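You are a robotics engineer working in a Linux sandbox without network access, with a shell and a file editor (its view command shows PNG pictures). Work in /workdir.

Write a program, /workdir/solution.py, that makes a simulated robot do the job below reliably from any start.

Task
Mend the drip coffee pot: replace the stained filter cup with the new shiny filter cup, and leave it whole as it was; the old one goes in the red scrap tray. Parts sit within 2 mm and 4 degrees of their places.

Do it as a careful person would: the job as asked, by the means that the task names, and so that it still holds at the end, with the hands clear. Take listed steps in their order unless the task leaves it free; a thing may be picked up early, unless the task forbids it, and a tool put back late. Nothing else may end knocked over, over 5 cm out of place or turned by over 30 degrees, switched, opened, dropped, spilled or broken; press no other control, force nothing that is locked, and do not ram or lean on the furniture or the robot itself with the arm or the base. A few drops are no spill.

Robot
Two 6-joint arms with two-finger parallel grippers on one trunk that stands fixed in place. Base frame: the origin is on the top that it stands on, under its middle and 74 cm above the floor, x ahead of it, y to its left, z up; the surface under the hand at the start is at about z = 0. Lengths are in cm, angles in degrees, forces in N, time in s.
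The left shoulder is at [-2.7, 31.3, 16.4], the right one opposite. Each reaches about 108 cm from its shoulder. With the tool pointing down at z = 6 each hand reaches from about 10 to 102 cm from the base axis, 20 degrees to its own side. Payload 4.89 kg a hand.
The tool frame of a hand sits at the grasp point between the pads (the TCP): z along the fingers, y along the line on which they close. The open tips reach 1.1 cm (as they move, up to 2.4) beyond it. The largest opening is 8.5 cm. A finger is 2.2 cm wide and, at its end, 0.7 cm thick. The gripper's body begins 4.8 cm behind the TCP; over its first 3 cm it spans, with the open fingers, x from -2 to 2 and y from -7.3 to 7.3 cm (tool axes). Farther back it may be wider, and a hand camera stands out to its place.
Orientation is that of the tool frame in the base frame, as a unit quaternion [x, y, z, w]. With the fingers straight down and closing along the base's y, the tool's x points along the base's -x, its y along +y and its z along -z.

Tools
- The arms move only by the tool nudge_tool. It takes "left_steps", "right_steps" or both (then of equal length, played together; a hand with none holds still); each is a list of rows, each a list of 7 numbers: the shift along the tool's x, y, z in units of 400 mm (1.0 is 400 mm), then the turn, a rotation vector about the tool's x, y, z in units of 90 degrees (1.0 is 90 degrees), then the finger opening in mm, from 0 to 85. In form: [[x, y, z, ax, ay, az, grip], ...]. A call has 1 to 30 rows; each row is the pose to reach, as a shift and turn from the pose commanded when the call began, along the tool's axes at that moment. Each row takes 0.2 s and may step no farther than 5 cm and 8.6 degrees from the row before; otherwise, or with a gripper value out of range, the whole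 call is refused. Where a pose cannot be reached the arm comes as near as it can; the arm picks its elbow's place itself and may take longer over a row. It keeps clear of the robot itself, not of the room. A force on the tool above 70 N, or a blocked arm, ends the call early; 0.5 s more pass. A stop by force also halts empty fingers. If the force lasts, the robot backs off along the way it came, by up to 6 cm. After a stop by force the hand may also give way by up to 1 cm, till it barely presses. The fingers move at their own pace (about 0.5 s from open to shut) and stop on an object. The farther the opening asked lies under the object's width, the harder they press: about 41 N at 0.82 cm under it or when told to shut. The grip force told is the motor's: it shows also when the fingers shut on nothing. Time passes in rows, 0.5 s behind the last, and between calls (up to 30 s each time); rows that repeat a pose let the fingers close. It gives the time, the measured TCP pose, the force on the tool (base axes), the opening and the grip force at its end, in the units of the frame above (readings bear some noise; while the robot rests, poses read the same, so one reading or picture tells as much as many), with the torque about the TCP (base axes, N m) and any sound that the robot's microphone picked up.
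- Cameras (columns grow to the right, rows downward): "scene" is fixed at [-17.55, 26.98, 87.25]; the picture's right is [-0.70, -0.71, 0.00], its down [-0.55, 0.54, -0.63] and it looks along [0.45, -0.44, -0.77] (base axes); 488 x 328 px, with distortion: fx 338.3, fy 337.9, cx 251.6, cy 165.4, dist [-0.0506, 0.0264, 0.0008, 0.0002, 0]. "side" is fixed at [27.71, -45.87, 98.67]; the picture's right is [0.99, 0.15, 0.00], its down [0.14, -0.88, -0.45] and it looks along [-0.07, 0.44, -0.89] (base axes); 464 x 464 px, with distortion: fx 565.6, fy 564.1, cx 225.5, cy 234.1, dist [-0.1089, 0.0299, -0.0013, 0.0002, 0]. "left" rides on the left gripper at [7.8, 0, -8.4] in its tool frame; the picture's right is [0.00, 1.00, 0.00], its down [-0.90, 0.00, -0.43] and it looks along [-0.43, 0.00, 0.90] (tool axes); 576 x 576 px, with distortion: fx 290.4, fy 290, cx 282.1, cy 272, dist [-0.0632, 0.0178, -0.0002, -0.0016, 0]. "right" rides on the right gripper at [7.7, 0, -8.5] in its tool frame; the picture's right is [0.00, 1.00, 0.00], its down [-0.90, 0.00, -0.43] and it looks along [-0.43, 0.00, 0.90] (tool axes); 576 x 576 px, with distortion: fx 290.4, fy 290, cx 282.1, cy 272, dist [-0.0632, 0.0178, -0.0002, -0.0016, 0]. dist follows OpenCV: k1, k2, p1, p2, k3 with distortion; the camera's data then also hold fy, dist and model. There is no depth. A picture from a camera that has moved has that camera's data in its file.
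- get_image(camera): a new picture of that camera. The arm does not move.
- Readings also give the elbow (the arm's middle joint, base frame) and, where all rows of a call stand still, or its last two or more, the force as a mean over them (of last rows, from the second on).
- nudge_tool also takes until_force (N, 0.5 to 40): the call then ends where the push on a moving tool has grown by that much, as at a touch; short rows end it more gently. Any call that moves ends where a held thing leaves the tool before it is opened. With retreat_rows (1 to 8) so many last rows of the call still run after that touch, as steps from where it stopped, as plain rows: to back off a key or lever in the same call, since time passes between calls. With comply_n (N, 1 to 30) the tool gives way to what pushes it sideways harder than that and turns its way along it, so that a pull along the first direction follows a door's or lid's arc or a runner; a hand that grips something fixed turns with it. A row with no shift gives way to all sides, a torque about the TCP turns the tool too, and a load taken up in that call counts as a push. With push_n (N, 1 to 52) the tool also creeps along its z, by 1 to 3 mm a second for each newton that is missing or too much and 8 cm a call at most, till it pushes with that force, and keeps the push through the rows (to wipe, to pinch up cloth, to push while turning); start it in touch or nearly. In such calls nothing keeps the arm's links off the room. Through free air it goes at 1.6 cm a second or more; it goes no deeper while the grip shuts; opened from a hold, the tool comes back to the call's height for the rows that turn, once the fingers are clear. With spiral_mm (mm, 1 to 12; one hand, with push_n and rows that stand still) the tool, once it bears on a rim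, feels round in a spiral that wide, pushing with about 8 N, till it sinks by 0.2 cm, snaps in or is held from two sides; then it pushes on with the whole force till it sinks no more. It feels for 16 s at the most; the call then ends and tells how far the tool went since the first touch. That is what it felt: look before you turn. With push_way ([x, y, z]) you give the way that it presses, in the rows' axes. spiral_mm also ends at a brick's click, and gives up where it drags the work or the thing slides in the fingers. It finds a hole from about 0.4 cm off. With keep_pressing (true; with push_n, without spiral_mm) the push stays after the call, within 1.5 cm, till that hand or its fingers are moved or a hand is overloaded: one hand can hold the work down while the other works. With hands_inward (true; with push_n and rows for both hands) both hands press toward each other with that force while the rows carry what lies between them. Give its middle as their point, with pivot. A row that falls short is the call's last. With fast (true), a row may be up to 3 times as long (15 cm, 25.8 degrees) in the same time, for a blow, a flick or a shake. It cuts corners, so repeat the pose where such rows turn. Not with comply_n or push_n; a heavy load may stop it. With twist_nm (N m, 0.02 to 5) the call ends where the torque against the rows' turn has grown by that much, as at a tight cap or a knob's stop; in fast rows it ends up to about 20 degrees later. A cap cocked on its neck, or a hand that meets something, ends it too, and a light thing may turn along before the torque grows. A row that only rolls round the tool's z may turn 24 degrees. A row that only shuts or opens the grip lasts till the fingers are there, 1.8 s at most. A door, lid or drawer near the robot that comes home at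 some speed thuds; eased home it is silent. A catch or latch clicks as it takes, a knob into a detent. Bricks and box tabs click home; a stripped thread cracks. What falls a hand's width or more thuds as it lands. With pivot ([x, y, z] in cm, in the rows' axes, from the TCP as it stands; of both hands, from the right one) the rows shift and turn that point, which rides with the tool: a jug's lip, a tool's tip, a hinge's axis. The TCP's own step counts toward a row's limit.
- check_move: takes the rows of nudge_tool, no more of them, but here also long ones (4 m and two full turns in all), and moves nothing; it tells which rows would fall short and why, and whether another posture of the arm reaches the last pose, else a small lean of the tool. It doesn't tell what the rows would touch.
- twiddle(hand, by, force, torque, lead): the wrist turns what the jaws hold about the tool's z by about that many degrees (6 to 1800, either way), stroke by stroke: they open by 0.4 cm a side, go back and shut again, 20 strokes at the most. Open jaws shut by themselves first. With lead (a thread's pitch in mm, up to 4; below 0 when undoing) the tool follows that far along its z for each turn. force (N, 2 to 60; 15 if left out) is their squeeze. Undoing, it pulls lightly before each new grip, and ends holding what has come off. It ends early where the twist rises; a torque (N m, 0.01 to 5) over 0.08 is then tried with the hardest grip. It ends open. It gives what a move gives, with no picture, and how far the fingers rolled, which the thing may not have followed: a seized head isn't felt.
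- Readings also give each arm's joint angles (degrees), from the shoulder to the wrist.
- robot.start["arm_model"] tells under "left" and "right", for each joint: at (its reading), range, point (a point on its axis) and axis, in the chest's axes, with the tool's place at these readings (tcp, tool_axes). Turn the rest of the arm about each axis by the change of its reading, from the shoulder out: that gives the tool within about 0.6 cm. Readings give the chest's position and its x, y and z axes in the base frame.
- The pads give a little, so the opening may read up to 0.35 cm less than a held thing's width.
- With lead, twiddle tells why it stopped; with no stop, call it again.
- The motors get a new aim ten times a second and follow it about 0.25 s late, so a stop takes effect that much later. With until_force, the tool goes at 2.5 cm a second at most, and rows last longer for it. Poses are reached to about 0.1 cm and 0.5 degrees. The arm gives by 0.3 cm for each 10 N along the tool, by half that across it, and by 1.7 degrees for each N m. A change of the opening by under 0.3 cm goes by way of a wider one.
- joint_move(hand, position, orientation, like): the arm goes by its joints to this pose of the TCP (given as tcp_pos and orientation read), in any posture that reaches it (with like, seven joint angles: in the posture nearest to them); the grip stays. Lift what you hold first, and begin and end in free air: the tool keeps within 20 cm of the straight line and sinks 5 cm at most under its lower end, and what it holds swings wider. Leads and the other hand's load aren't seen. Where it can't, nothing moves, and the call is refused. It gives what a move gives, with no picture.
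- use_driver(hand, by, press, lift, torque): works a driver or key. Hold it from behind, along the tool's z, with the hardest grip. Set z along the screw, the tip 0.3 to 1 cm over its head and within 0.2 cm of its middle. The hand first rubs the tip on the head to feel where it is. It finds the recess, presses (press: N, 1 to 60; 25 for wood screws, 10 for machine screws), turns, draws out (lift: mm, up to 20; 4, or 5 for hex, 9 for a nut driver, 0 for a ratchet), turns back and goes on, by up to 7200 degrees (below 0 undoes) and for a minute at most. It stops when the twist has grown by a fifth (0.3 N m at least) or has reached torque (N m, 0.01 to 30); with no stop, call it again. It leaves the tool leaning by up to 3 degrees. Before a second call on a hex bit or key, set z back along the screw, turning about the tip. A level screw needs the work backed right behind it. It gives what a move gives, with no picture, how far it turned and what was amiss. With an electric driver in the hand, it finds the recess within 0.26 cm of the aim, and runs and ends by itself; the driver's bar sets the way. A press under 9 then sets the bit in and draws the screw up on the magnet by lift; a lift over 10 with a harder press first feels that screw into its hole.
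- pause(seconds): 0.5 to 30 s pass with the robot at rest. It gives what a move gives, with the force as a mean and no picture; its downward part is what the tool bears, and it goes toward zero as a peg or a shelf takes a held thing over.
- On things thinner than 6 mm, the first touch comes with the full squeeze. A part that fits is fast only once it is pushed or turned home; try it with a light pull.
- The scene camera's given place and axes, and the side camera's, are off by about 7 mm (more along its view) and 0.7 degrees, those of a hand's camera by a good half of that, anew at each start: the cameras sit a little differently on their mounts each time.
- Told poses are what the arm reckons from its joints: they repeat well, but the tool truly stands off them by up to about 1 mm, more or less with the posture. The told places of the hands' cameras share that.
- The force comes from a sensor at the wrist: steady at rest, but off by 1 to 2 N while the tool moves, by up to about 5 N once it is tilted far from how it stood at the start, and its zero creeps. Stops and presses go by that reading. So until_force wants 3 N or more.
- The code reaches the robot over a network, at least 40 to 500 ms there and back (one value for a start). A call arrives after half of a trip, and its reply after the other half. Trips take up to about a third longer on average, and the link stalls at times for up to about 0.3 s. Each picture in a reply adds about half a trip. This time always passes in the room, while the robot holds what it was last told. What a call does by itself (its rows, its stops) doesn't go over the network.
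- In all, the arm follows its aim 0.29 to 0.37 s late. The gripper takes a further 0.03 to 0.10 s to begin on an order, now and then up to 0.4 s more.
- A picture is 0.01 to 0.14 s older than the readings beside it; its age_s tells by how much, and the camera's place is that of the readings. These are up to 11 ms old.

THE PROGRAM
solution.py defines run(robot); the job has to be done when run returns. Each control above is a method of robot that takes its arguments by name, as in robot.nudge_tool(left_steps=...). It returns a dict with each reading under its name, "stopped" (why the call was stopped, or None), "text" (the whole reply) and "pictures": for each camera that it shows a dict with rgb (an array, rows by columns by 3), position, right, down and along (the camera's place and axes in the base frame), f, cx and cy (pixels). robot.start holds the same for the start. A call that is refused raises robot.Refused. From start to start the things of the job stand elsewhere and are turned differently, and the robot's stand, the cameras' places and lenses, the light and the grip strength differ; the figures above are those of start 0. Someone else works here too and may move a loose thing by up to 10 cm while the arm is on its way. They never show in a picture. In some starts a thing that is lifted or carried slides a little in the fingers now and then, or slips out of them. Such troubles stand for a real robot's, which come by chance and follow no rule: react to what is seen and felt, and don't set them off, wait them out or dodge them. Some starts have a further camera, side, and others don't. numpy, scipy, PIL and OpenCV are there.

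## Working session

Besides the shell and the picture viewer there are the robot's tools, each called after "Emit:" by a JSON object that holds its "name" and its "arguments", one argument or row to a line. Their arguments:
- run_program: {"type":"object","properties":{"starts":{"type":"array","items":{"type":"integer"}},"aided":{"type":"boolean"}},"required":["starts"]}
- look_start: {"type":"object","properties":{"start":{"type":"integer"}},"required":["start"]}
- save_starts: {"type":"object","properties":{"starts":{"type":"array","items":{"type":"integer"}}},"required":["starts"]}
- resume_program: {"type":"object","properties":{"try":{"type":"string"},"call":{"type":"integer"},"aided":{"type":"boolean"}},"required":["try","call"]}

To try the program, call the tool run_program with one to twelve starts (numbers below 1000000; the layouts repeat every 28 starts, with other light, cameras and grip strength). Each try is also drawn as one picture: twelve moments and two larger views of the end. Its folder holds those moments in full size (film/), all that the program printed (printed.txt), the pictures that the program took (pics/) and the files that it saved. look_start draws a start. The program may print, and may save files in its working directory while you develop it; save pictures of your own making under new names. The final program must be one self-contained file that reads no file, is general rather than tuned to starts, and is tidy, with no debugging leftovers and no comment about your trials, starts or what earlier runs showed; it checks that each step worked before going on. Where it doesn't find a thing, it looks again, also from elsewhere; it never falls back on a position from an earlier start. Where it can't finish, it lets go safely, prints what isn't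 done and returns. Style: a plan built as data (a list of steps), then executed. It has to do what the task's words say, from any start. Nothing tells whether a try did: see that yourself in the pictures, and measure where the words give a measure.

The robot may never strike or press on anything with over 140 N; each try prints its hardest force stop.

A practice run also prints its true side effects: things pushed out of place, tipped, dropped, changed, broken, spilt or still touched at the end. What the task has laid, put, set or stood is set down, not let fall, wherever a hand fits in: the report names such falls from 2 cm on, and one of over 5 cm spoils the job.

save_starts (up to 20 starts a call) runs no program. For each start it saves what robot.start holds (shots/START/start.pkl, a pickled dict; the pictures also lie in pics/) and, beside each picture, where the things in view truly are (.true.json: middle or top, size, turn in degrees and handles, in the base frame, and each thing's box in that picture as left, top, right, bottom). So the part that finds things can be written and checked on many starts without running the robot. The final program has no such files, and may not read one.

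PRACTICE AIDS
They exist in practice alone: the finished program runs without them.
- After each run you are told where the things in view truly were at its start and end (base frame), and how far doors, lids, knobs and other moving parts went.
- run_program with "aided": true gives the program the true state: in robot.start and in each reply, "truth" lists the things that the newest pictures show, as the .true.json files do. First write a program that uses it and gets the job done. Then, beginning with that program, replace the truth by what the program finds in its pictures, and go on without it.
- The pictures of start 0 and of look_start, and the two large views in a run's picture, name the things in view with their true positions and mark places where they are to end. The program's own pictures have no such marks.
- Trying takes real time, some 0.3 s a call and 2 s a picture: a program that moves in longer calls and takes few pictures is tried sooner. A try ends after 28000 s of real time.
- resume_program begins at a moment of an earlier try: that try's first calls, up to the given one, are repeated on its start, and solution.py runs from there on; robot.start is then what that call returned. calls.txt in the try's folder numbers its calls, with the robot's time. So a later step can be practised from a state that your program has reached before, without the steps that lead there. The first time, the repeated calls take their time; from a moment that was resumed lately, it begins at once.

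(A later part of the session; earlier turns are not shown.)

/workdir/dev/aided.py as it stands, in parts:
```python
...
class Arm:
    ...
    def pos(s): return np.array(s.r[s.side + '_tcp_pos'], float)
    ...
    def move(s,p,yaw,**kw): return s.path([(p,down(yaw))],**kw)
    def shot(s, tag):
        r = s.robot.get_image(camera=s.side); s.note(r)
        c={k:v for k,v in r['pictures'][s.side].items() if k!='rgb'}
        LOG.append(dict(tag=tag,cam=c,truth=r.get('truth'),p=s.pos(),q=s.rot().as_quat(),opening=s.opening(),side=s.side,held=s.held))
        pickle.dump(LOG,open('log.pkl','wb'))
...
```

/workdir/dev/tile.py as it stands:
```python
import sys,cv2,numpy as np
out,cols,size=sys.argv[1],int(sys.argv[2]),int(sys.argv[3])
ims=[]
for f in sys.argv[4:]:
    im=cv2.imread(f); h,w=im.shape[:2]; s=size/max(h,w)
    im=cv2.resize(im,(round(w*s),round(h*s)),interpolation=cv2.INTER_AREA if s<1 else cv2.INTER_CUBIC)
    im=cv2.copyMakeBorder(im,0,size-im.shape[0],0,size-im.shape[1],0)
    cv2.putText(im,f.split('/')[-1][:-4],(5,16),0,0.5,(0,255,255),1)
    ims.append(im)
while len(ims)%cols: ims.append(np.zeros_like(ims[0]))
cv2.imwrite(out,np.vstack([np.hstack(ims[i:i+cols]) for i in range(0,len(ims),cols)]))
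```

View /workdir/pics/t.png

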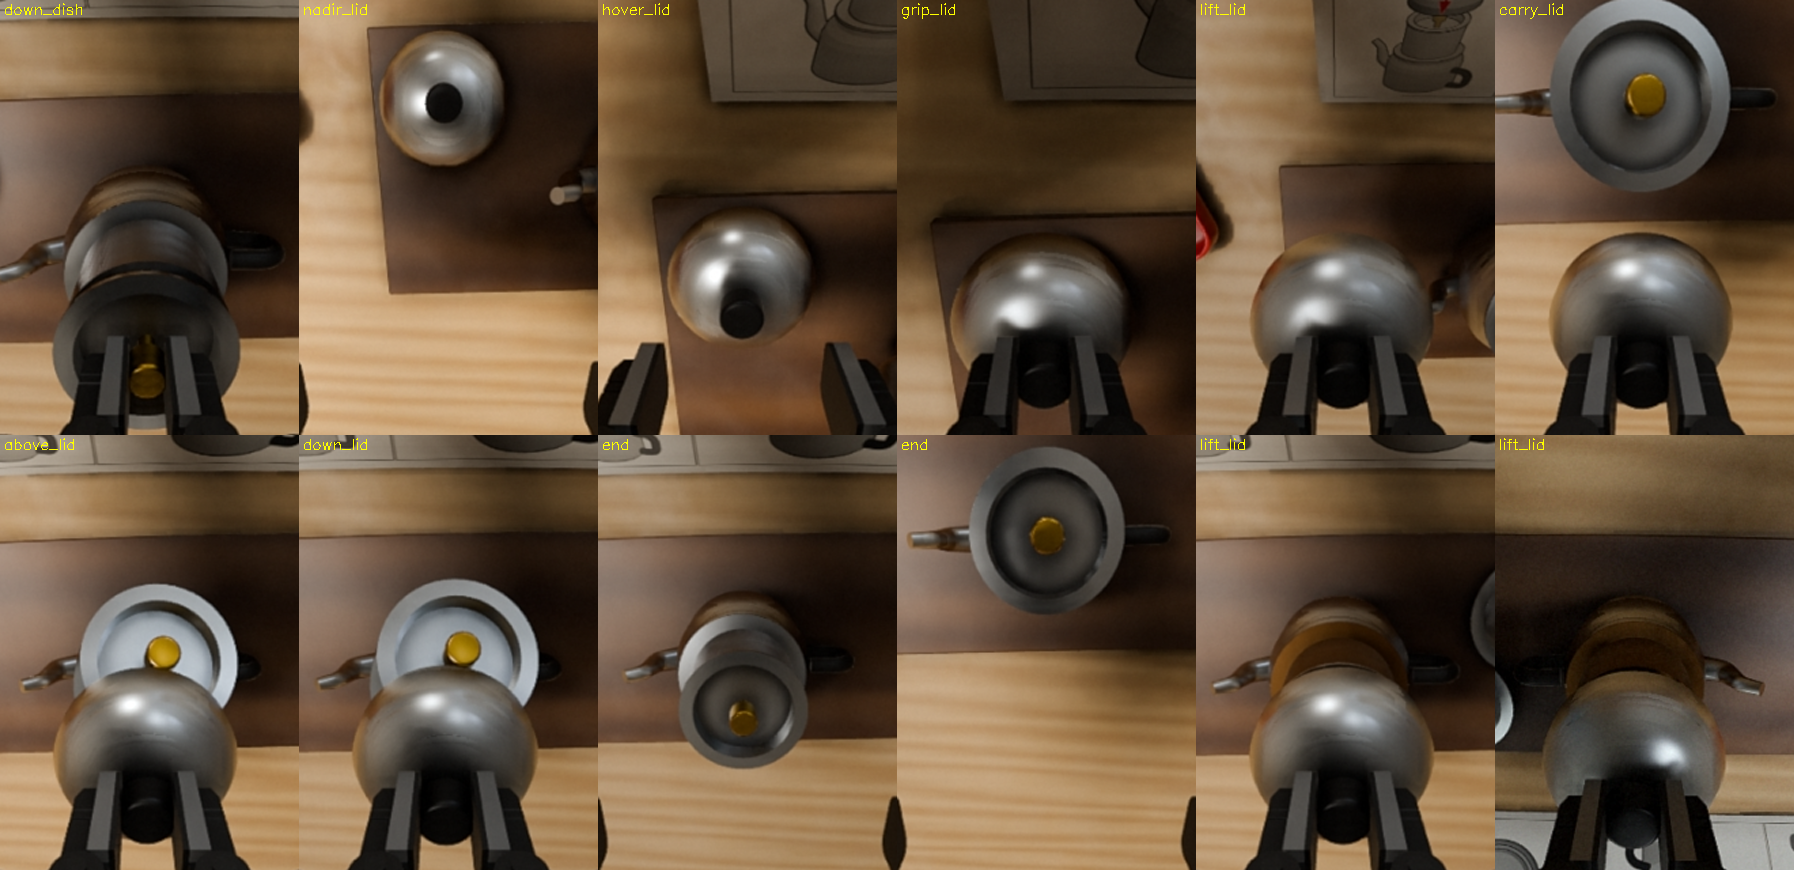

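```bash
cd /workdir; sed -n 15,24p runs/008_start5/calls.txt; sed '/^def run/,$d' dev/aided.py > dev/abase.py; cat > dev/e5.py <<'E'
def run(robot):
    A=Arm(robot,'left'); p=np.array([25.7,-11.5,0]); A.grip=40
    def trial(z,stages,dx=(0,0)):
        print('=== TRIAL',z,stages,dx)
        q=p+[*dx,0]
        A.move(q+21*Z,0,g=30); A.move(q+z*Z,0,step=0.7)
        for g in stages:
            A.move(q+z*Z,0,g=g,hold=2)
        A.move(q+(z+2)*Z,0,step=0.5,hold=0); A.move(q+(z+6)*Z,0,step=2); TRUE.pop('water spreader dish',None); A.shot('lift')
        print('DISH',TRUE.get('water spreader dish',{}).get('centre'),TRUE.get('water spreader dish',{}).get('tilt'),TRUE['drip pot lid']['centre'],TRUE['stained filter cup']['centre'])
        A.move(q+(z+2.5)*Z,0,step=2); A.move(q+(z-0.4)*Z,0,step=0.25,until_force=3); print('SEAT',A.pos()[2]-z)
        A.move(A.pos(),0,g=30,hold=2)
    A.move(p+17.7*Z,0,g=0,hold=2); A.move(p+19.7*Z,0,step=0.5,hold=0); A.move(p+23.7*Z,0,step=2); A.shot('lift')
    print('DISH',TRUE.get('water spreader dish',{}).get('centre'))
    A.move(p+20.2*Z,0,step=2); A.move(p+17.3*Z,0,step=0.25,until_force=3); A.move(A.pos(),0,g=30,hold=2)
    trial(17.9,[0]); trial(17.9,[21,16,0]); trial(17.7,[0]); trial(17.5,[0]); trial(17.9,[0],(0,0.12)); trial(17.9,[0])
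E
cat dev/abase.py dev/e5.py > solution.py
```

```text
15 32.5 s nudge_tool
16 32.7 s get_image
17 34.1 s nudge_tool
18 37.0 s nudge_tool
19 38.5 s nudge_tool
20 38.7 s get_image
21 40.6 s nudge_tool
22 41.9 s nudge_tool
23 42.1 s get_image
24 44.5 s nudge_tool
```

Emit:
{"name": "resume_program", "arguments": {
  "try": "008_start5",
  "call": 18,
  "aided": true
}}

```text
start 5: the program ran to its end; ended at 143 s after 63 calls; force stops 0; side effects: none; picture: runs/009_start5/film.png
truly, at the start (base frame, cm): drip pot middle [25.7, -11.6, 4.2], turned -90.0 degrees; shiny filter cup middle [28.7, -23.9, 4.2], turned -180.0 degrees; drip pot lid middle [25.7, -11.5, 14.5], turned -90.0 degrees; stained filter cup middle [25.7, -11.5, 9.4], turned -90.0 degrees; scrap top [29.4, 15.3, 0.4], turned -74.0 degrees; drip coffee pot leaflet middle [49.6, -10.2, 13.3], turned -90.0 degrees; dial middle [80.0, -14.0, 20.8], turned to 0.0 degrees (shut 0.0, open 355.0); kitchen timer middle [80.0, -14.0, 17.7], turned 0.0 degrees; kitchen scale middle [83.0, -40.0, 16.9], turned 0.0 degrees
truly, at the end (base frame, cm): drip pot middle [25.7, -11.6, 4.2], turned -90.0 degrees; shiny filter cup middle [28.7, -23.9, 4.2], turned -180.0 degrees; water spreader dish middle [25.7, -11.4, 12.9], turned -89.0 degrees; drip pot lid middle [25.7, -11.4, 14.5], turned -89.0 degrees; stained filter cup middle [25.7, -11.4, 9.4], turned -90.0 degrees; scrap top [29.4, 15.3, 0.4], turned -74.0 degrees; coffee board middle [25.7, -11.5, 0.4], turned -90.0 degrees; drip coffee pot leaflet middle [49.6, -10.2, 13.3], turned -90.0 degrees; red scrap tray middle [29.4, 15.3, 1.4], turned -74.0 degrees
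truly, parts that move: dial turns from 0 (shut) to 355 (open) degrees: 0 at the start, 0 to 0 on the way, 0 at the end
t
move left t=111.1 [ 25.7 -11.5  17.1] err [ 0.01 -0.02  0.45] 0.2 F [-0.2 -0.2  0.5] op 1.79 29.4 j1 56.2  
SEAT 0.05000000000000071
move left t=112.7 [ 25.7 -11.5  17.6] err [ 0.    0.   -0.01] 0.2 F [-0.1 -0.4  0.1] op 3.0 0.1 j1 56.2  
=== TRIAL 17.9 [0] (0, 0.12)
move left t=114.0 [ 25.7 -11.4  21. ] err [-0.01  0.06  0.02] 0.4 F [ 0.4  0.1 -0.2] op 3.0 0.1 j1 56.1  
move left t=116.1 [ 25.7 -11.4  17.9] err [-0.03 -0.02 -0.05] 0.3 F [ 0.1 -0.4  0.1] op 3.0 0.0 j1 56.2  
move left t=117.6 [ 25.7 -11.4  17.9] err [-0.04 -0.02  0.05] 0.4 F [ 0.4 -0.7  0.5] op 1.79 28.7 j1 56.2  
move left t=119.3 [ 25.7 -11.4  19.9] err [ 0.05  0.04 -0.01] 0.2 F [ 0.2 -0.1 -0.3] op 1.79 29.4 j1 56.1  
move left t=121.0 [ 25.7 -11.4  23.9] err [0.01 0.01 0.02] 0.2 F [ 0.4  0.  -0.2] op 1.79 29.3 j1 56.1  
DISH [25.8, -11.4, 12.9] 0 [25.8, -11.4, 20.5] [25.7, -11.4, 9.4]
move left t=122.9 [ 25.7 -11.4  20.4] err [ 0.02 -0.03  0.  ] 0.3 F [ 0.2 -0.9  0.1] op 1.79 28.8 j1 56.1  
STOPPED stopped in row 13 (left hand): the force on the tool changed by as much as was asked; the commanded pose now lies on the row's line, as far along as t
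move left t=126.2 [ 25.7 -11.4  17.5] err [-0.03 -0.02  0.37] 0.4 F [ 0.5 -0.2  0.8] op 1.79 29.2 j1 56.1  
SEAT -0.029999999999997584
move left t=127.7 [ 25.7 -11.4  17.9] err [-0.02  0.   -0.02] 0.3 F [-0.3  0.   0. ] op 3.04 0.1 j1 56.2  
=== TRIAL 17.9 [0] (0, 0)
move left t=129.1 [ 25.7 -11.5  21. ] err [-0.06 -0.05  0.01] 0.2 F [-0.3 -0.5  0. ] op 3.04 0.0 j1 56.3  
move left t=131.2 [ 25.7 -11.5  17.9] err [ 0.06  0.   -0.02] 0.3 F [-0.1 -0.3 -0.1] op 3.04 0.1 j1 56.2  
move left t=132.8 [ 25.7 -11.5  17.9] err [ 0.06  0.01 -0.01] 0.5 F [-0.1 -0.4  0.4] op 1.79 28.9 j1 56.0  
move left t=134.7 [ 25.7 -11.5  19.9] err [-0.03  0.04  0.04] 0.2 F [ 0.   0.1 -0.3] op 1.79 28.9 j1 56.3  
move left t=136.2 [ 25.7 -11.5  23.9] err [-0.04 -0.03 -0.02] 0.2 F [ 0.1 -0.6 -0.2] op 1.79 28.7 j1 56.3  
DISH [25.7, -11.4, 12.9] 0 [25.7, -11.5, 20.4] [25.7, -11.4, 9.4]
move left t=138.1 [ 25.7 -11.5  20.4] err [-0.01 -0.01  0.  ] 0.3 F [ 0.  -0.3  0.2] op 1.79 28.7 j1 56.1  
STOPPED stopped in row 9 (left hand): the force on the tool changed by as much as was asked; the commanded pose now lies on the row's line, as far along as th
move left t=140.7 [ 25.7 -11.5  17.5] err [ 0.   -0.02  1.15] 0.0 F [ 0.  -0.1  0.3] op 1.79 28.7 j1 56.2  
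SEAT 0.75
move left t=142.4 [ 25.7 -11.5  18.6] err [-0.01  0.   -0.01] 0.1 F [ 0.5 -1.1  0.1] op 3.04 0.2 j1 56.2
```

```bash
cd /workdir; R=$(ls -d runs/* | tail -1); echo $R; cut -c1-125 $R/printed.txt | sed 's/move left//; s/STOPPED.*/STOPPED/' | grep -v " 21\. \]" | head -90
```

```text
runs/009_start5
 t=38.5 [ 25.7 -11.5  17.7] err [ 0.02 -0.04  0.05] 0.4 F [ 0.4 -1.   2. ] op 1.79 28.2 j1 56.1  
 t=40.2 [ 25.7 -11.5  19.7] err [-0.07  0.06 -0.02] 0.3 F [ 0.  -0.8 -0.5] op 1.79 28.7 j1 56.2  
 t=41.9 [ 25.7 -11.5  23.7] err [-0.02 -0.03 -0.04] 0.3 F [-0.1 -1.1 -0.8] op 1.79 29.2 j1 56.2  
DISH [25.7, -11.5, 12.9]
 t=43.8 [ 25.7 -11.5  20.2] err [ 0.    0.07 -0.01] 0.3 F [ 0.4 -0.8  0.1] op 1.79 29.1 j1 56.2  
STOPPED
 t=47.0 [ 25.7 -11.5  17.3] err [ 0.02 -0.04  0.46] 0.3 F [-0.1 -0.2  0.8] op 1.79 28.7 j1 56.1  
 t=48.5 [ 25.7 -11.5  17.8] err [-0.01  0.    0.  ] 0.3 F [ 0.2 -0.6  0. ] op 3.04 0.1 j1 56.1  
=== TRIAL 17.9 [0] (0, 0)
 t=52.0 [ 25.7 -11.5  17.9] err [-0.07 -0.03 -0.02] 0.3 F [-0.2 -0.9  0.5] op 3.04 0.1 j1 56.2  
 t=53.5 [ 25.7 -11.5  17.9] err [0.04 0.07 0.01] 0.3 F [-0.2 -0.6  0.1] op 1.79 28.9 j1 56.2  
 t=55.2 [ 25.7 -11.5  19.9] err [ 0.01 -0.02 -0.04] 0.4 F [ 0.2 -0.7 -0.7] op 1.79 29.1 j1 56.1  
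 t=57.0 [ 25.7 -11.5  23.9] err [-0.02 -0.02  0.02] 0.4 F [ 0.4 -0.7 -1. ] op 1.79 28.3 j1 56.3  
DISH None None [25.7, -11.5, 20.5] [25.8, -11.5, 9.4]
 t=58.8 [ 25.7 -11.5  20.4] err [ 0.    0.04 -0.02] 0.4 F [ 0.4 -0.6  0. ] op 1.79 28.6 j1 56.1  
STOPPED
 t=62.2 [ 25.7 -11.5  17.5] err [ 0.01 -0.02  0.39] 0.3 F [ 0.5 -0.9  1.1] op 1.79 29.1 j1 56.2  
SEAT -0.00999999999999801
 t=63.7 [ 25.7 -11.5  17.9] err [ 0.    0.   -0.01] 0.3 F [-0.2 -1.   0.8] op 3.04 0.1 j1 56.1  
=== TRIAL 17.9 [21, 16, 0] (0, 0)
 t=67.1 [ 25.7 -11.5  17.9] err [-0.04 -0.01  0.02] 0.4 F [ 0.8 -0.5  0.3] op 3.04 0.1 j1 56.3  
 t=68.6 [ 25.7 -11.5  17.9] err [-0.03 -0.02  0.02] 0.4 F [-0.2  0.3  0.3] op 2.17 0.1 j1 56.1  
 t=70.8 [ 25.7 -11.5  17.9] err [0.08 0.07 0.01] 0.2 F [ 0.1 -0.5  0.4] op 1.79 4.1 j1 56.1  
 t=72.4 [ 25.7 -11.5  17.9] err [-0.02  0.02  0.02] 0.3 F [1.1 0.3 3.2] op 1.75 28.5 j1 56.3  
 t=74.1 [ 25.7 -11.5  19.9] err [-0.03  0.02 -0.08] 0.5 F [ 0.3 -0.6 -0.7] op 1.75 28.8 j1 56.1  
 t=75.8 [ 25.7 -11.5  23.9] err [ 0.02 -0.04  0.01] 0.3 F [ 0.  -0.6 -0.4] op 1.75 28.6 j1 56.2  
DISH None None [25.8, -11.5, 20.4] [25.7, -11.5, 9.4]
 t=77.7 [ 25.7 -11.5  20.4] err [ 0.05 -0.06  0.01] 0.5 F [ 0.2 -0.7 -0.7] op 1.75 28.8 j1 56.2  
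STOPPED
 t=80.9 [ 25.7 -11.5  17.5] err [-0.02  0.03  0.43] 0.3 F [ 0.1 -0.5  0.6] op 1.75 28.8 j1 56.2  
SEAT 0.030000000000001137
 t=82.4 [ 25.7 -11.5  17.9] err [ 0.    0.   -0.01] 0.3 F [-0.2 -0.8  0.3] op 3.04 0.1 j1 56.2  
=== TRIAL 17.7 [0] (0, 0)
 t=85.8 [ 25.7 -11.5  17.7] err [ 0.   -0.04  0.  ] 0.2 F [ 0.1 -0.3  0.5] op 3.04 0.1 j1 56.2  
 t=87.3 [ 25.7 -11.5  17.7] err [ 0.03  0.08 -0.01] 0.3 F [-0.5 -0.4  0.6] op 1.79 29.0 j1 56.1  
 t=89.3 [ 25.7 -11.5  19.7] err [ 0.   -0.02  0.01] 0.2 F [-0.3 -0.1 -0.2] op 1.79 28.6 j1 56.2  
 t=90.8 [ 25.7 -11.5  23.7] err [-0.03 -0.02  0.02] 0.2 F [-0.3 -0.5 -0.4] op 1.79 29.1 j1 56.2  
DISH [25.8, -11.5, 12.9] 0 [25.7, -11.5, 20.4] [25.8, -11.4, 9.4]
 t=92.7 [ 25.7 -11.5  20.2] err [0.02 0.06 0.02] 0.3 F [ 0.1 -0.7 -0.2] op 1.79 28.7 j1 56.1  
STOPPED
 t=95.9 [ 25.7 -11.5  17.3] err [ 0.02 -0.01  0.4 ] 0.2 F [-0.2 -0.3  0.5] op 1.79 28.3 j1 56.2  
SEAT 0.0
 t=97.4 [ 25.7 -11.5  17.7] err [-0.01 -0.01  0.  ] 0.2 F [-0.4 -0.2  0.8] op 3.04 0.1 j1 56.2  
=== TRIAL 17.5 [0] (0, 0)
 t=101.0 [ 25.7 -11.5  17.5] err [-0.02  0.    0.03] 0.2 F [ 0.2 -0.5  0.3] op 3.04 0.1 j1 56.2  
 t=102.6 [ 25.7 -11.5  17.5] err [-0.01  0.01  0.03] 0.2 F [ 0.9 -0.3  2.9] op 1.79 28.9 j1 56.2  
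 t=104.3 [ 25.7 -11.5  19.5] err [ 0.07 -0.01 -0.03] 0.3 F [ 0.4 -0.3 -0.7] op 1.79 28.7 j1 56.1  
 t=106.0 [ 25.7 -11.5  23.5] err [-0.01  0.02 -0.03] 0.3 F [ 0.2 -0.7 -0.9] op 1.79 29.0 j1 56.2  
DISH [25.8, -11.5, 12.9] 0 [25.8, -11.5, 20.4] [25.7, -11.4, 9.4]
 t=107.9 [ 25.7 -11.5  20. ] err [ 0.01 -0.02  0.01] 0.3 F [-0.2 -0.2  0.2] op 1.79 28.6 j1 56.2  
STOPPED
 t=111.1 [ 25.7 -11.5  17.1] err [ 0.01 -0.02  0.45] 0.2 F [-0.2 -0.2  0.5] op 1.79 29.4 j1 56.2  
SEAT 0.05000000000000071
 t=112.7 [ 25.7 -11.5  17.6] err [ 0.    0.   -0.01] 0.2 F [-0.1 -0.4  0.1] op 3.0 0.1 j1 56.2  
=== TRIAL 17.9 [0] (0, 0.12)
 t=116.1 [ 25.7 -11.4  17.9] err [-0.03 -0.02 -0.05] 0.3 F [ 0.1 -0.4  0.1] op 3.0 0.0 j1 56.2  
 t=117.6 [ 25.7 -11.4  17.9] err [-0.04 -0.02  0.05] 0.4 F [ 0.4 -0.7  0.5] op 1.79 28.7 j1 56.2  
 t=119.3 [ 25.7 -11.4  19.9] err [ 0.05  0.04 -0.01] 0.2 F [ 0.2 -0.1 -0.3] op 1.79 29.4 j1 56.1  
 t=121.0 [ 25.7 -11.4  23.9] err [0.01 0.01 0.02] 0.2 F [ 0.4  0.  -0.2] op 1.79 29.3 j1 56.1  
DISH [25.8, -11.4, 12.9] 0 [25.8, -11.4, 20.5] [25.7, -11.4, 9.4]
 t=122.9 [ 25.7 -11.4  20.4] err [ 0.02 -0.03  0.  ] 0.3 F [ 0.2 -0.9  0.1] op 1.79 28.8 j1 56.1  
STOPPED
 t=126.2 [ 25.7 -11.4  17.5] err [-0.03 -0.02  0.37] 0.4 F [ 0.5 -0.2  0.8] op 1.79 29.2 j1 56.1  
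SEAT -0.029999999999997584
 t=127.7 [ 25.7 -11.4  17.9] err [-0.02  0.   -0.02] 0.3 F [-0.3  0.   0. ] op 3.04 0.1 j1 56.2  
=== TRIAL 17.9 [0] (0, 0)
 t=131.2 [ 25.7 -11.5  17.9] err [ 0.06  0.   -0.02] 0.3 F [-0.1 -0.3 -0.1] op 3.04 0.1 j1 56.2  
 t=132.8 [ 25.7 -11.5  17.9] err [ 0.06  0.01 -0.01] 0.5 F [-0.1 -0.4  0.4] op 1.79 28.9 j1 56.0  
 t=134.7 [ 25.7 -11.5  19.9] err [-0.03  0.04  0.04] 0.2 F [ 0.   0.1 -0.3] op 1.79 28.9 j1 56.3  
 t=136.2 [ 25.7 -11.5  23.9] err [-0.04 -0.03 -0.02] 0.2 F [ 0.1 -0.6 -0.2] op 1.79 28.7 j1 56.3  
DISH [25.7, -11.4, 12.9] 0 [25.7, -11.5, 20.4] [25.7, -11.4, 9.4]
 t=138.1 [ 25.7 -11.5  20.4] err [-0.01 -0.01  0.  ] 0.3 F [ 0.  -0.3  0.2] op 1.79 28.7 j1 56.1  
STOPPED
 t=140.7 [ 25.7 -11.5  17.5] err [ 0.   -0.02  1.15] 0.0 F [ 0.  -0.1  0.3] op 1.79 28.7 j1 56.2  
SEAT 0.75
 t=142.4 [ 25.7 -11.5  18.6] err [-0.01  0.   -0.01] 0.1 F [ 0.5 -1.1  0.1] op 3.04 0.2 j1 56.2  
```

```bash
cd /workdir; ls runs/009_start5/pics | grep png | tail -9; python3 dev/tile.py pics/t.png 4 480 $(ls runs/009_start5/pics/*left.png | tail -n 7)
```

```text
028_left.png
040_left.png
054_left.png
065_left.png
077_left.png
088_left.png
099_left.png
```

View /workdir/pics/t.png

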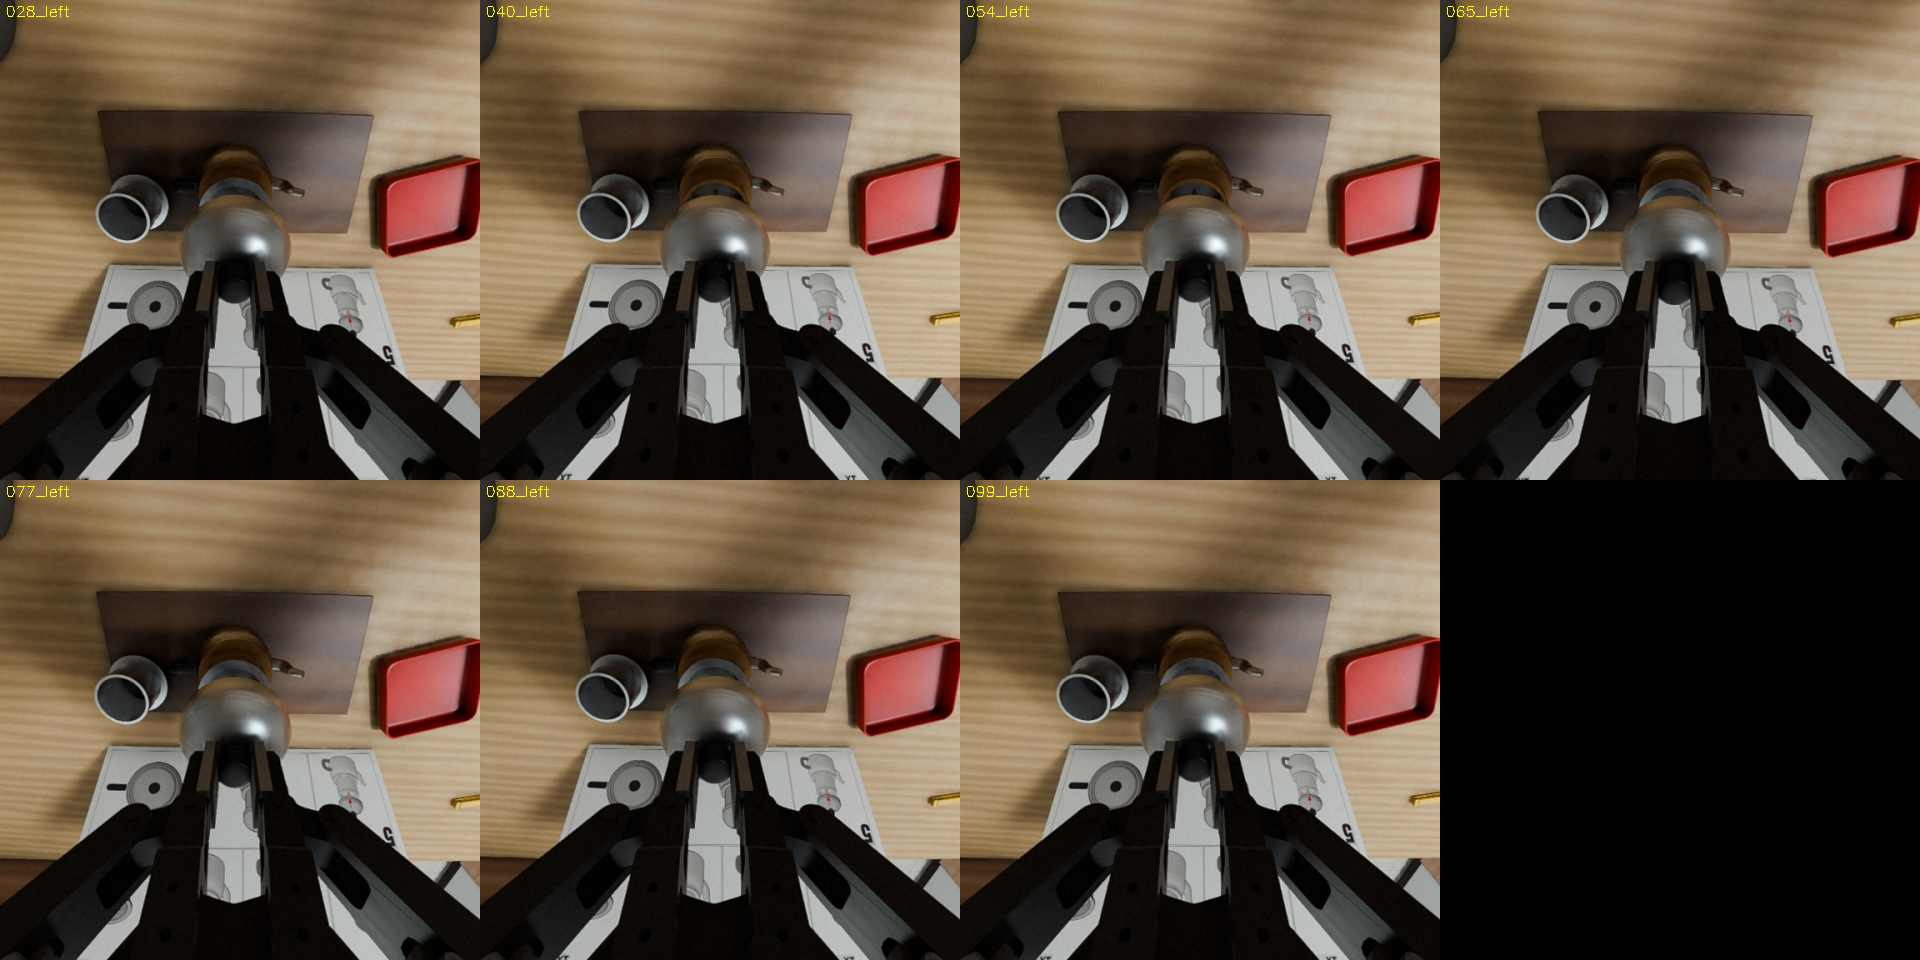

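```bash
cd /workdir; ls; ls dev runs; cat dev/aided.py
```

```text
dev
mont.py
pics
runs
shots
solution.py
start0
summ.py
dev:
abase.py
aided.py
base.py
e1.py
e2.py
e3.py
e4.py
e5.py
fk.py
logs.py
tile.py

runs:
003_start0
004_start0
005_start0
006_start0
007_start0
008_start17
008_start22
008_start5
008_start8
009_start5
import math, pickle
import numpy as np, cv2
from scipy.spatial.transform import Rotation as Rot
Z=np.array([0,0,1.])
DOWN = Rot.from_quat([0, 1, 0, 0])
def down(yaw): return Rot.from_euler('z', yaw, degrees=True) * DOWN
LOG=[]; TRUE={}
class Arm:
    def __init__(s, robot, side):
        s.robot, s.side, s.r, s.grip, s.held = robot, side, robot.start, 85, None
        s.note(s.r)
    def note(s,r):
        for t in r.get('truth',[]): TRUE[t['name']]=t
    def pos(s): return np.array(s.r[s.side + '_tcp_pos'], float)
    def rot(s): return Rot.from_quat(s.r[s.side + '_orientation'])
    def force(s): return np.array(s.r[s.side + '_contact_force'], float)
    def opening(s): return s.r[s.side + '_opening']
    def path(s, way, g=None, step=4.0, hold=1, **kw):
        g = s.grip = s.grip if g is None else g
        p0,R0=s.pos(),s.rot(); poses=[]
        for p,R in way:
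            p=np.array(p,float); w = (R0.inv() * R).as_rotvec(degrees=True)
            n = max(1, math.ceil(np.linalg.norm(p - p0) / step), math.ceil(np.linalg.norm(w) / 8))
            poses += [(p0 + (p - p0) * k / n, R0 * Rot.from_rotvec(w * k / n, degrees=True)) for k in range(1, n + 1)]
            p0,R0=p,R
        poses += [poses[-1]] * hold
        while poses:
            p0,R0=s.pos(),s.rot()
            rows=[[*map(float,R0.inv().apply(p-p0)/40),*map(float,(R0.inv()*R).as_rotvec(degrees=True)/90),float(g)] for p,R in poses[:30]]
            poses=poses[30:]
            s.r = s.robot.nudge_tool(**{s.side + '_steps': rows}, **kw); s.note(s.r)
            if s.r['stopped']: print('STOPPED', s.r['stopped'][:150]); break
        p,R=way[-1]
        h=''
        if s.held:
            t=TRUE[s.held]; h='HELD %s %s tilt %s yaw %s'%(s.held,np.round(np.array(t['centre'])-s.pos(),2),t['tilt'],t['yaw'])
        snd=[l for l in s.r['text'].split('\n') if 'sound' in l or 'heard' in l]
        print('move', s.side, 't=%.1f' % s.r['time'], np.round(p, 1), 'err', np.round(s.pos() - p, 2), '%.1f'%np.degrees((s.rot() * R.inv()).magnitude()), 'F', s.force(), 'op', s.opening(), s.r[s.side + '_grasp_force'], 'j1',s.r[s.side + '_joint angles'][0],h,snd or '')
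        return s.r['stopped']
    def move(s,p,yaw,**kw): return s.path([(p,down(yaw))],**kw)
    def shot(s, tag):
        r = s.robot.get_image(camera=s.side); s.note(r)
        c={k:v for k,v in r['pictures'][s.side].items() if k!='rgb'}
        LOG.append(dict(tag=tag,cam=c,truth=r.get('truth'),p=s.pos(),q=s.rot().as_quat(),opening=s.opening(),side=s.side,held=s.held))
        pickle.dump(LOG,open('log.pkl','wb'))
def xy(n): return np.array(TRUE[n]['centre'][:2]+[0.])
PARTS={'lid':('drip pot lid',5.5,40,12.2),'dish':('water spreader dish',3.8,26,11.6),'disc':('coffee press disc',5.9,24,6.4),'old':('stained filter cup',5.5,85,6.0),'new':('shiny filter cup',5.5,85,6.0)}
def off(yaw): return -down(yaw).apply([7.8,0,0])
def run(robot):
    L, R = Arm(robot, 'left'), Arm(robot, 'right')
    p=L.pos(); L.path([([p[0],p[1],42],down(0)),([32,0,42],down(0))]); L.shot('survey')
    pot,tray=xy('drip pot lid'),xy('red scrap tray')
    print('leaflet',TRUE.get('drip coffee pot leaflet'))
    if tray[1]>pot[1]:
        A=L; R.r=L.r; p=R.pos(); a0=math.atan2(p[1]+42,p[0]-6)
        way=[([p[0],p[1],42],down(0))]
        for a in np.linspace(a0,math.radians(-120),8): way.append(([6+48*math.cos(a),-42+48*math.sin(a),42],down(math.degrees(a-a0))))
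        R.path(way); L.r=R.r
    else:
        A=R; L.move([66,22,45],0); R.r=L.r; p=R.pos(); R.move([p[0],p[1],38],0)
    A.move(pot+[3,0,36],0); A.shot('over')
    pot=xy('drip pot lid')
    A.move(pot+22*Z,0); A.shot('cal')
    A.move(pot+22*Z,90); A.shot('cal')
    A.path([(pot+22*Z,down(0)),(pot+22*Z,down(-90))]); A.shot('cal')
    a=math.radians(TRUE['coffee board']['yaw']); u=np.array([math.cos(a),math.sin(a),0]); v=np.cross(Z,u); b=xy('coffee board')
    spots={'lid':b-12.5*u+4*v,'dish':b-12.5*u-4*v,'disc':b+12.5*u-4.8*v}
    def pick(k,foot,yaw=0):
        n,tcp,g,_=PARTS[k]; z=foot+tcp
        p=xy(n) if n in TRUE else xy('drip pot')
        hi=max(z+4.5,19.5 if foot>2 else 17)
        c=A.pos(); top=max(c[2],hi,20)
        A.path([(np.r_[c[:2],top],A.rot()),(p+off(yaw)+top*Z,down(yaw)),(p+off(yaw)+hi*Z,down(yaw))],g=85); A.shot('nadir_'+k)
        for i in range(3):
            p=xy(n); h=max(z+4,16.5 if foot>2 else 0)
            A.path([(p+hi*Z,down(yaw)),(p+h*Z,down(yaw))],g=85 if k in('old','new') else 50); A.shot('hover_'+k)
            if np.linalg.norm(xy(n)-p)<0.25: break
            print('MOVED',n,p,xy(n)); A.move(p+hi*Z,yaw)
        p=xy(n)
        A.move(p+h*Z,yaw,g=g,hold=1)
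        A.move(p+z*Z,yaw,step=0.5,until_force=5)
        A.move(p+z*Z,yaw,g=0,hold=2); A.held=n; A.shot('grip_'+k)
        A.move(p+(z+2)*Z,yaw,step=0.5,hold=0)
        A.move(p+(14.5+tcp)*Z,yaw,step=2.5); A.shot('lift_'+k)
        return A.opening()>0.6
    def put(k,p,foot,clear,track=None,yaw=0):
        n,tcp,g,_=PARTS[k]; z=foot+tcp; hi=A.pos()[2]
        A.move(p+off(yaw)+hi*Z,yaw,step=3); A.shot('carry_'+k)
        if A.opening()<0.6: return False
        if track: p=xy(track)
        d=xy(n)-A.pos(); d[2]=0
        A.path([(p-d+hi*Z,down(yaw)),(p-d+(z+clear)*Z,down(yaw))],step=2.5); A.shot('above_'+k)
        if A.opening()<0.6: return False
        d=xy(n)-A.pos(); d[2]=0
        A.move(p-d+(z+clear)*Z,yaw,hold=0)
        A.move(p-d+(z-0.6)*Z,yaw,step=0.25,until_force=4)
        print('SEAT',k,round(A.pos()[2]-z,2)); A.shot('down_'+k)
        q=A.pos(); A.move(q,yaw,g=g,hold=2); A.held=None
        A.move(np.r_[q[:2],max(z+5,17 if foot>2 else 0)],yaw,step=1.5)
        return True
    def fail():
        print('LOST'); A.held=None; c=A.pos()
        A.move(np.r_[c[:2],24],0,g=85); A.shot('lost'); A.move(pot+[3,0,30],0); A.shot('lost'); A.move(pot+[3,0,30],-90); A.shot('lost')
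        for t in TRUE.values():
            if 'tilt' in t: print(t['name'],t['centre'],t['tilt'])
    for k in ('lid','dish','disc'):
        if not(pick(k,PARTS[k][3]) and put(k,spots[k],0.8,1.5)): return fail()
    if not(pick('old',6.0) and put('old',xy('red scrap tray'),0.4,3.5,'red scrap tray')): return fail()
    for k,clear,track in (('new',2.6,'drip pot'),('disc',7.3,'shiny filter cup'),('dish',2.2,'shiny filter cup'),('lid',3.0,'water spreader dish')):
        t=xy('stained filter cup')*0+(pot if track=='drip pot' else xy(track))
        if not(pick(k,0.8,-90 if k=='new' else 0) and put(k,t,PARTS[k][3],clear,None if k=='new' else track)): return fail()
    A.move(pot+22*Z,0,g=85); A.shot('end')
    A.move(pot+off(0)+22*Z,0); A.shot('end')
```

```bash
cd /workdir; cat dev/logs.py dev/tile.py dev/fk.py; cat dev/e5.py; ls shots/0 shots/0/pics; cat shots/0/pics/000_left.true.json | head -80
```

```text
import pickle,glob,cv2,numpy as np,os
def load(run):
    run=run if run.startswith('/') else '/workdir/runs/'+run
    L=pickle.load(open(run+'/log.pkl','rb'))
    fs=[f for f in sorted(glob.glob(run+'/pics/*.png'),key=lambda f:int(os.path.basename(f).split('_')[0])) if not os.path.basename(f).startswith('000')]
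    assert len(fs)==len(L),(len(fs),len(L))
    for e,f in zip(L,fs): e['file']=f
    return L
def pic(e):
    c=dict(e['cam']); c['rgb']=cv2.imread(e['file'])[:,:,::-1].copy(); return c
def tile(ims,cols,out='/workdir/pics/t.png'):
    ims=list(ims)
    while len(ims)%cols: ims.append(np.zeros_like(ims[0]))
    cv2.imwrite(out,np.vstack([np.hstack(ims[i:i+cols]) for i in range(0,len(ims),cols)]))
def crop(e,box=(138,60,438,400),s=1.0,label=None):
    im=cv2.imread(e['file'])[box[1]:box[3],box[0]:box[2]]
    im=cv2.resize(im,None,fx=s,fy=s,interpolation=cv2.INTER_CUBIC if s>1 else cv2.INTER_AREA)
    cv2.putText(im,label or e['tag'],(3,14),0,0.5,(0,255,255),1); return im
import sys,cv2,numpy as np
out,cols,size=sys.argv[1],int(sys.argv[2]),int(sys.argv[3])
ims=[]
for f in sys.argv[4:]:
    im=cv2.imread(f); h,w=im.shape[:2]; s=size/max(h,w)
    im=cv2.resize(im,(round(w*s),round(h*s)),interpolation=cv2.INTER_AREA if s<1 else cv2.INTER_CUBIC)
    im=cv2.copyMakeBorder(im,0,size-im.shape[0],0,size-im.shape[1],0)
    cv2.putText(im,f.split('/')[-1][:-4],(5,16),0,0.5,(0,255,255),1)
    ims.append(im)
while len(ims)%cols: ims.append(np.zeros_like(ims[0]))
cv2.imwrite(out,np.vstack([np.hstack(ims[i:i+cols]) for i in range(0,len(ims),cols)]))
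import pickle,numpy as np
from scipy.spatial.transform import Rotation as Rot
from scipy.optimize import least_squares
M=pickle.load(open('/workdir/shots/0/start.pkl','rb'))['arm_model']
def fk(side,q):
    m=M[side]; P=np.array(m['point']+[m['tcp']],float); A=np.array(m['axis'],float); T=np.array(m['tool_axes'])
    for i in range(7):
        if not A[i].any(): continue
        R=Rot.from_rotvec(A[i]/np.linalg.norm(A[i])*np.radians(q[i]-m['at'][i]))
        P[i+1:]=R.apply(P[i+1:]-P[i])+P[i]; A[i+1:]=R.apply(A[i+1:]) if i<6 else A[i+1:]; T=R.apply(T)
    return P+[0,0,16.4],T
def ik(side,p,yaw,q0=None):
    D=(Rot.from_euler('z',yaw,degrees=True)*Rot.from_quat([0,1,0,0])).as_matrix().T
    q0=np.array(M[side]['at']) if q0 is None else q0
    def f(q):
        P,T=fk(side,q); return np.r_[P[-1]-p,(T-D).ravel()*20,q[2]]
    return least_squares(f,q0).x
if __name__=='__main__':
    np.set_printoptions(precision=1,suppress=True,linewidth=200)
    for side,p,y in [('right',(38.9,-34.6,6),0),('right',(38.4,-27.9,30),0),('left',(38.9,-34.6,6),0),('right',(36,9,6),-90),('left',(17.4,15.1,6),0),('left',(18.7,-23.9,6),0),('left',(75,20,50),0),('right',(15,-80,40),-70),('right',(-10,-92,45),-110)]:
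        q=ik(side,p,y); print(side,p,q); print('   ',fk(side,q)[0][[1,3,4,5]].round(0).tolist())
def run(robot):
    A=Arm(robot,'left'); p=np.array([25.7,-11.5,0]); A.grip=40
    def trial(z,stages,dx=(0,0)):
        print('=== TRIAL',z,stages,dx)
        q=p+[*dx,0]
        A.move(q+21*Z,0,g=30); A.move(q+z*Z,0,step=0.7)
        for g in stages:
            A.move(q+z*Z,0,g=g,hold=2)
        A.move(q+(z+2)*Z,0,step=0.5,hold=0); A.move(q+(z+6)*Z,0,step=2); TRUE.pop('water spreader dish',None); A.shot('lift')
        print('DISH',TRUE.get('water spreader dish',{}).get('centre'),TRUE.get('water spreader dish',{}).get('tilt'),TRUE['drip pot lid']['centre'],TRUE['stained filter cup']['centre'])
        A.move(q+(z+2.5)*Z,0,step=2); A.move(q+(z-0.4)*Z,0,step=0.25,until_force=3); print('SEAT',A.pos()[2]-z)
        A.move(A.pos(),0,g=30,hold=2)
    A.move(p+17.7*Z,0,g=0,hold=2); A.move(p+19.7*Z,0,step=0.5,hold=0); A.move(p+23.7*Z,0,step=2); A.shot('lift')
    print('DISH',TRUE.get('water spreader dish',{}).get('centre'))
    A.move(p+20.2*Z,0,step=2); A.move(p+17.3*Z,0,step=0.25,until_force=3); A.move(A.pos(),0,g=30,hold=2)
    trial(17.9,[0]); trial(17.9,[21,16,0]); trial(17.7,[0]); trial(17.5,[0]); trial(17.9,[0],(0,0.12)); trial(17.9,[0])
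shots/0:
pics
start.pkl

shots/0/pics:
000_left.json
000_left.png
000_left.true.json
000_right.json
000_right.png
000_right.true.json
000_scene.json
000_scene.png
000_scene.true.json
000_side.json
000_side.png
000_side.true.json
{"time_s": 0.0, "things": [{"name": "drip pot", "centre": [21.8, -11.5, 4.2], "size": [15.4, 8.6, 6.8], "yaw": -92.0, "tilt": 0, "foot_top_z": [0.8, 7.6], "box": [137, 17, 260, 102]}, {"name": "shiny filter cup", "centre": [24.4, -23.8, 4.2], "size": [7.6, 7.6, 6.8], "yaw": 178.0, "tilt": 0, "foot_top_z": [0.8, 7.6], "box": [63, 48, 143, 120]}, {"name": "drip pot lid", "centre": [21.8, -11.4, 14.5], "size": [7.0, 7.0, 4.5], "yaw": -92.0, "tilt": 0, "foot_top_z": [12.2, 16.7], "box": [140, -10, 216, 80]}, {"name": "stained filter cup", "centre": [21.8, -11.4, 9.4], "size": [7.6, 7.6, 6.8], "yaw": -92.0, "tilt": 0, "foot_top_z": [6.0, 12.8], "box": [169, 18, 227, 90]}, {"name": "scrap", "top": [25.9, 14.2, 0.4], "size": [12.4, 11.4], "yaw": -91.0}, {"name": "drip coffee pot leaflet", "centre": [44.9, -12.4, 13.3], "size": [42.0, 19.3, 26.5], "yaw": -93.0, "tilt": 0, "foot_top_z": [0.0, 26.5], "box": [-27, 161, 379, 375]}, {"name": "kitchen scale", "centre": [78.0, -40.0, 16.9], "size": [17.0, 22.0, 1.8], "yaw": 0.0, "tilt": 0, "foot_top_z": [16.0, 17.8], "box": [-27, 415, 94, 483]}, {"name": "dial", "centre": [75.0, -14.0, 20.8], "moves": "turns", "axis": [0.0, 0.0, -1.0], "pivot": [75.0, -14.0, 19.9], "now": 0.0, "shut_open": [0.0, 355.0], "box": [174, 442, 206, 463]}, {"name": "coffee board", "centre": [21.8, -11.4, 0.4], "size": [33.0, 16.0, 0.8], "yaw": -92.0, "tilt": 0, "foot_top_z": [0.0, 0.8], "box": [69, -14, 336, 137]}, {"name": "red scrap tray", "centre": [25.9, 14.2, 1.4], "size": [13.0, 12.0, 2.8], "yaw": -91.0, "tilt": 0, "foot_top_z":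 [0.0, 2.8], "box": [341, 45, 452, 149]}, {"name": "kitchen timer", "centre": [75.0, -14.0, 17.7], "size": [6.2, 6.2, 3.4], "yaw": 0.0, "tilt": 0, "foot_top_z": [16.0, 19.5], "box": [178, 423, 222, 450]}]}
```

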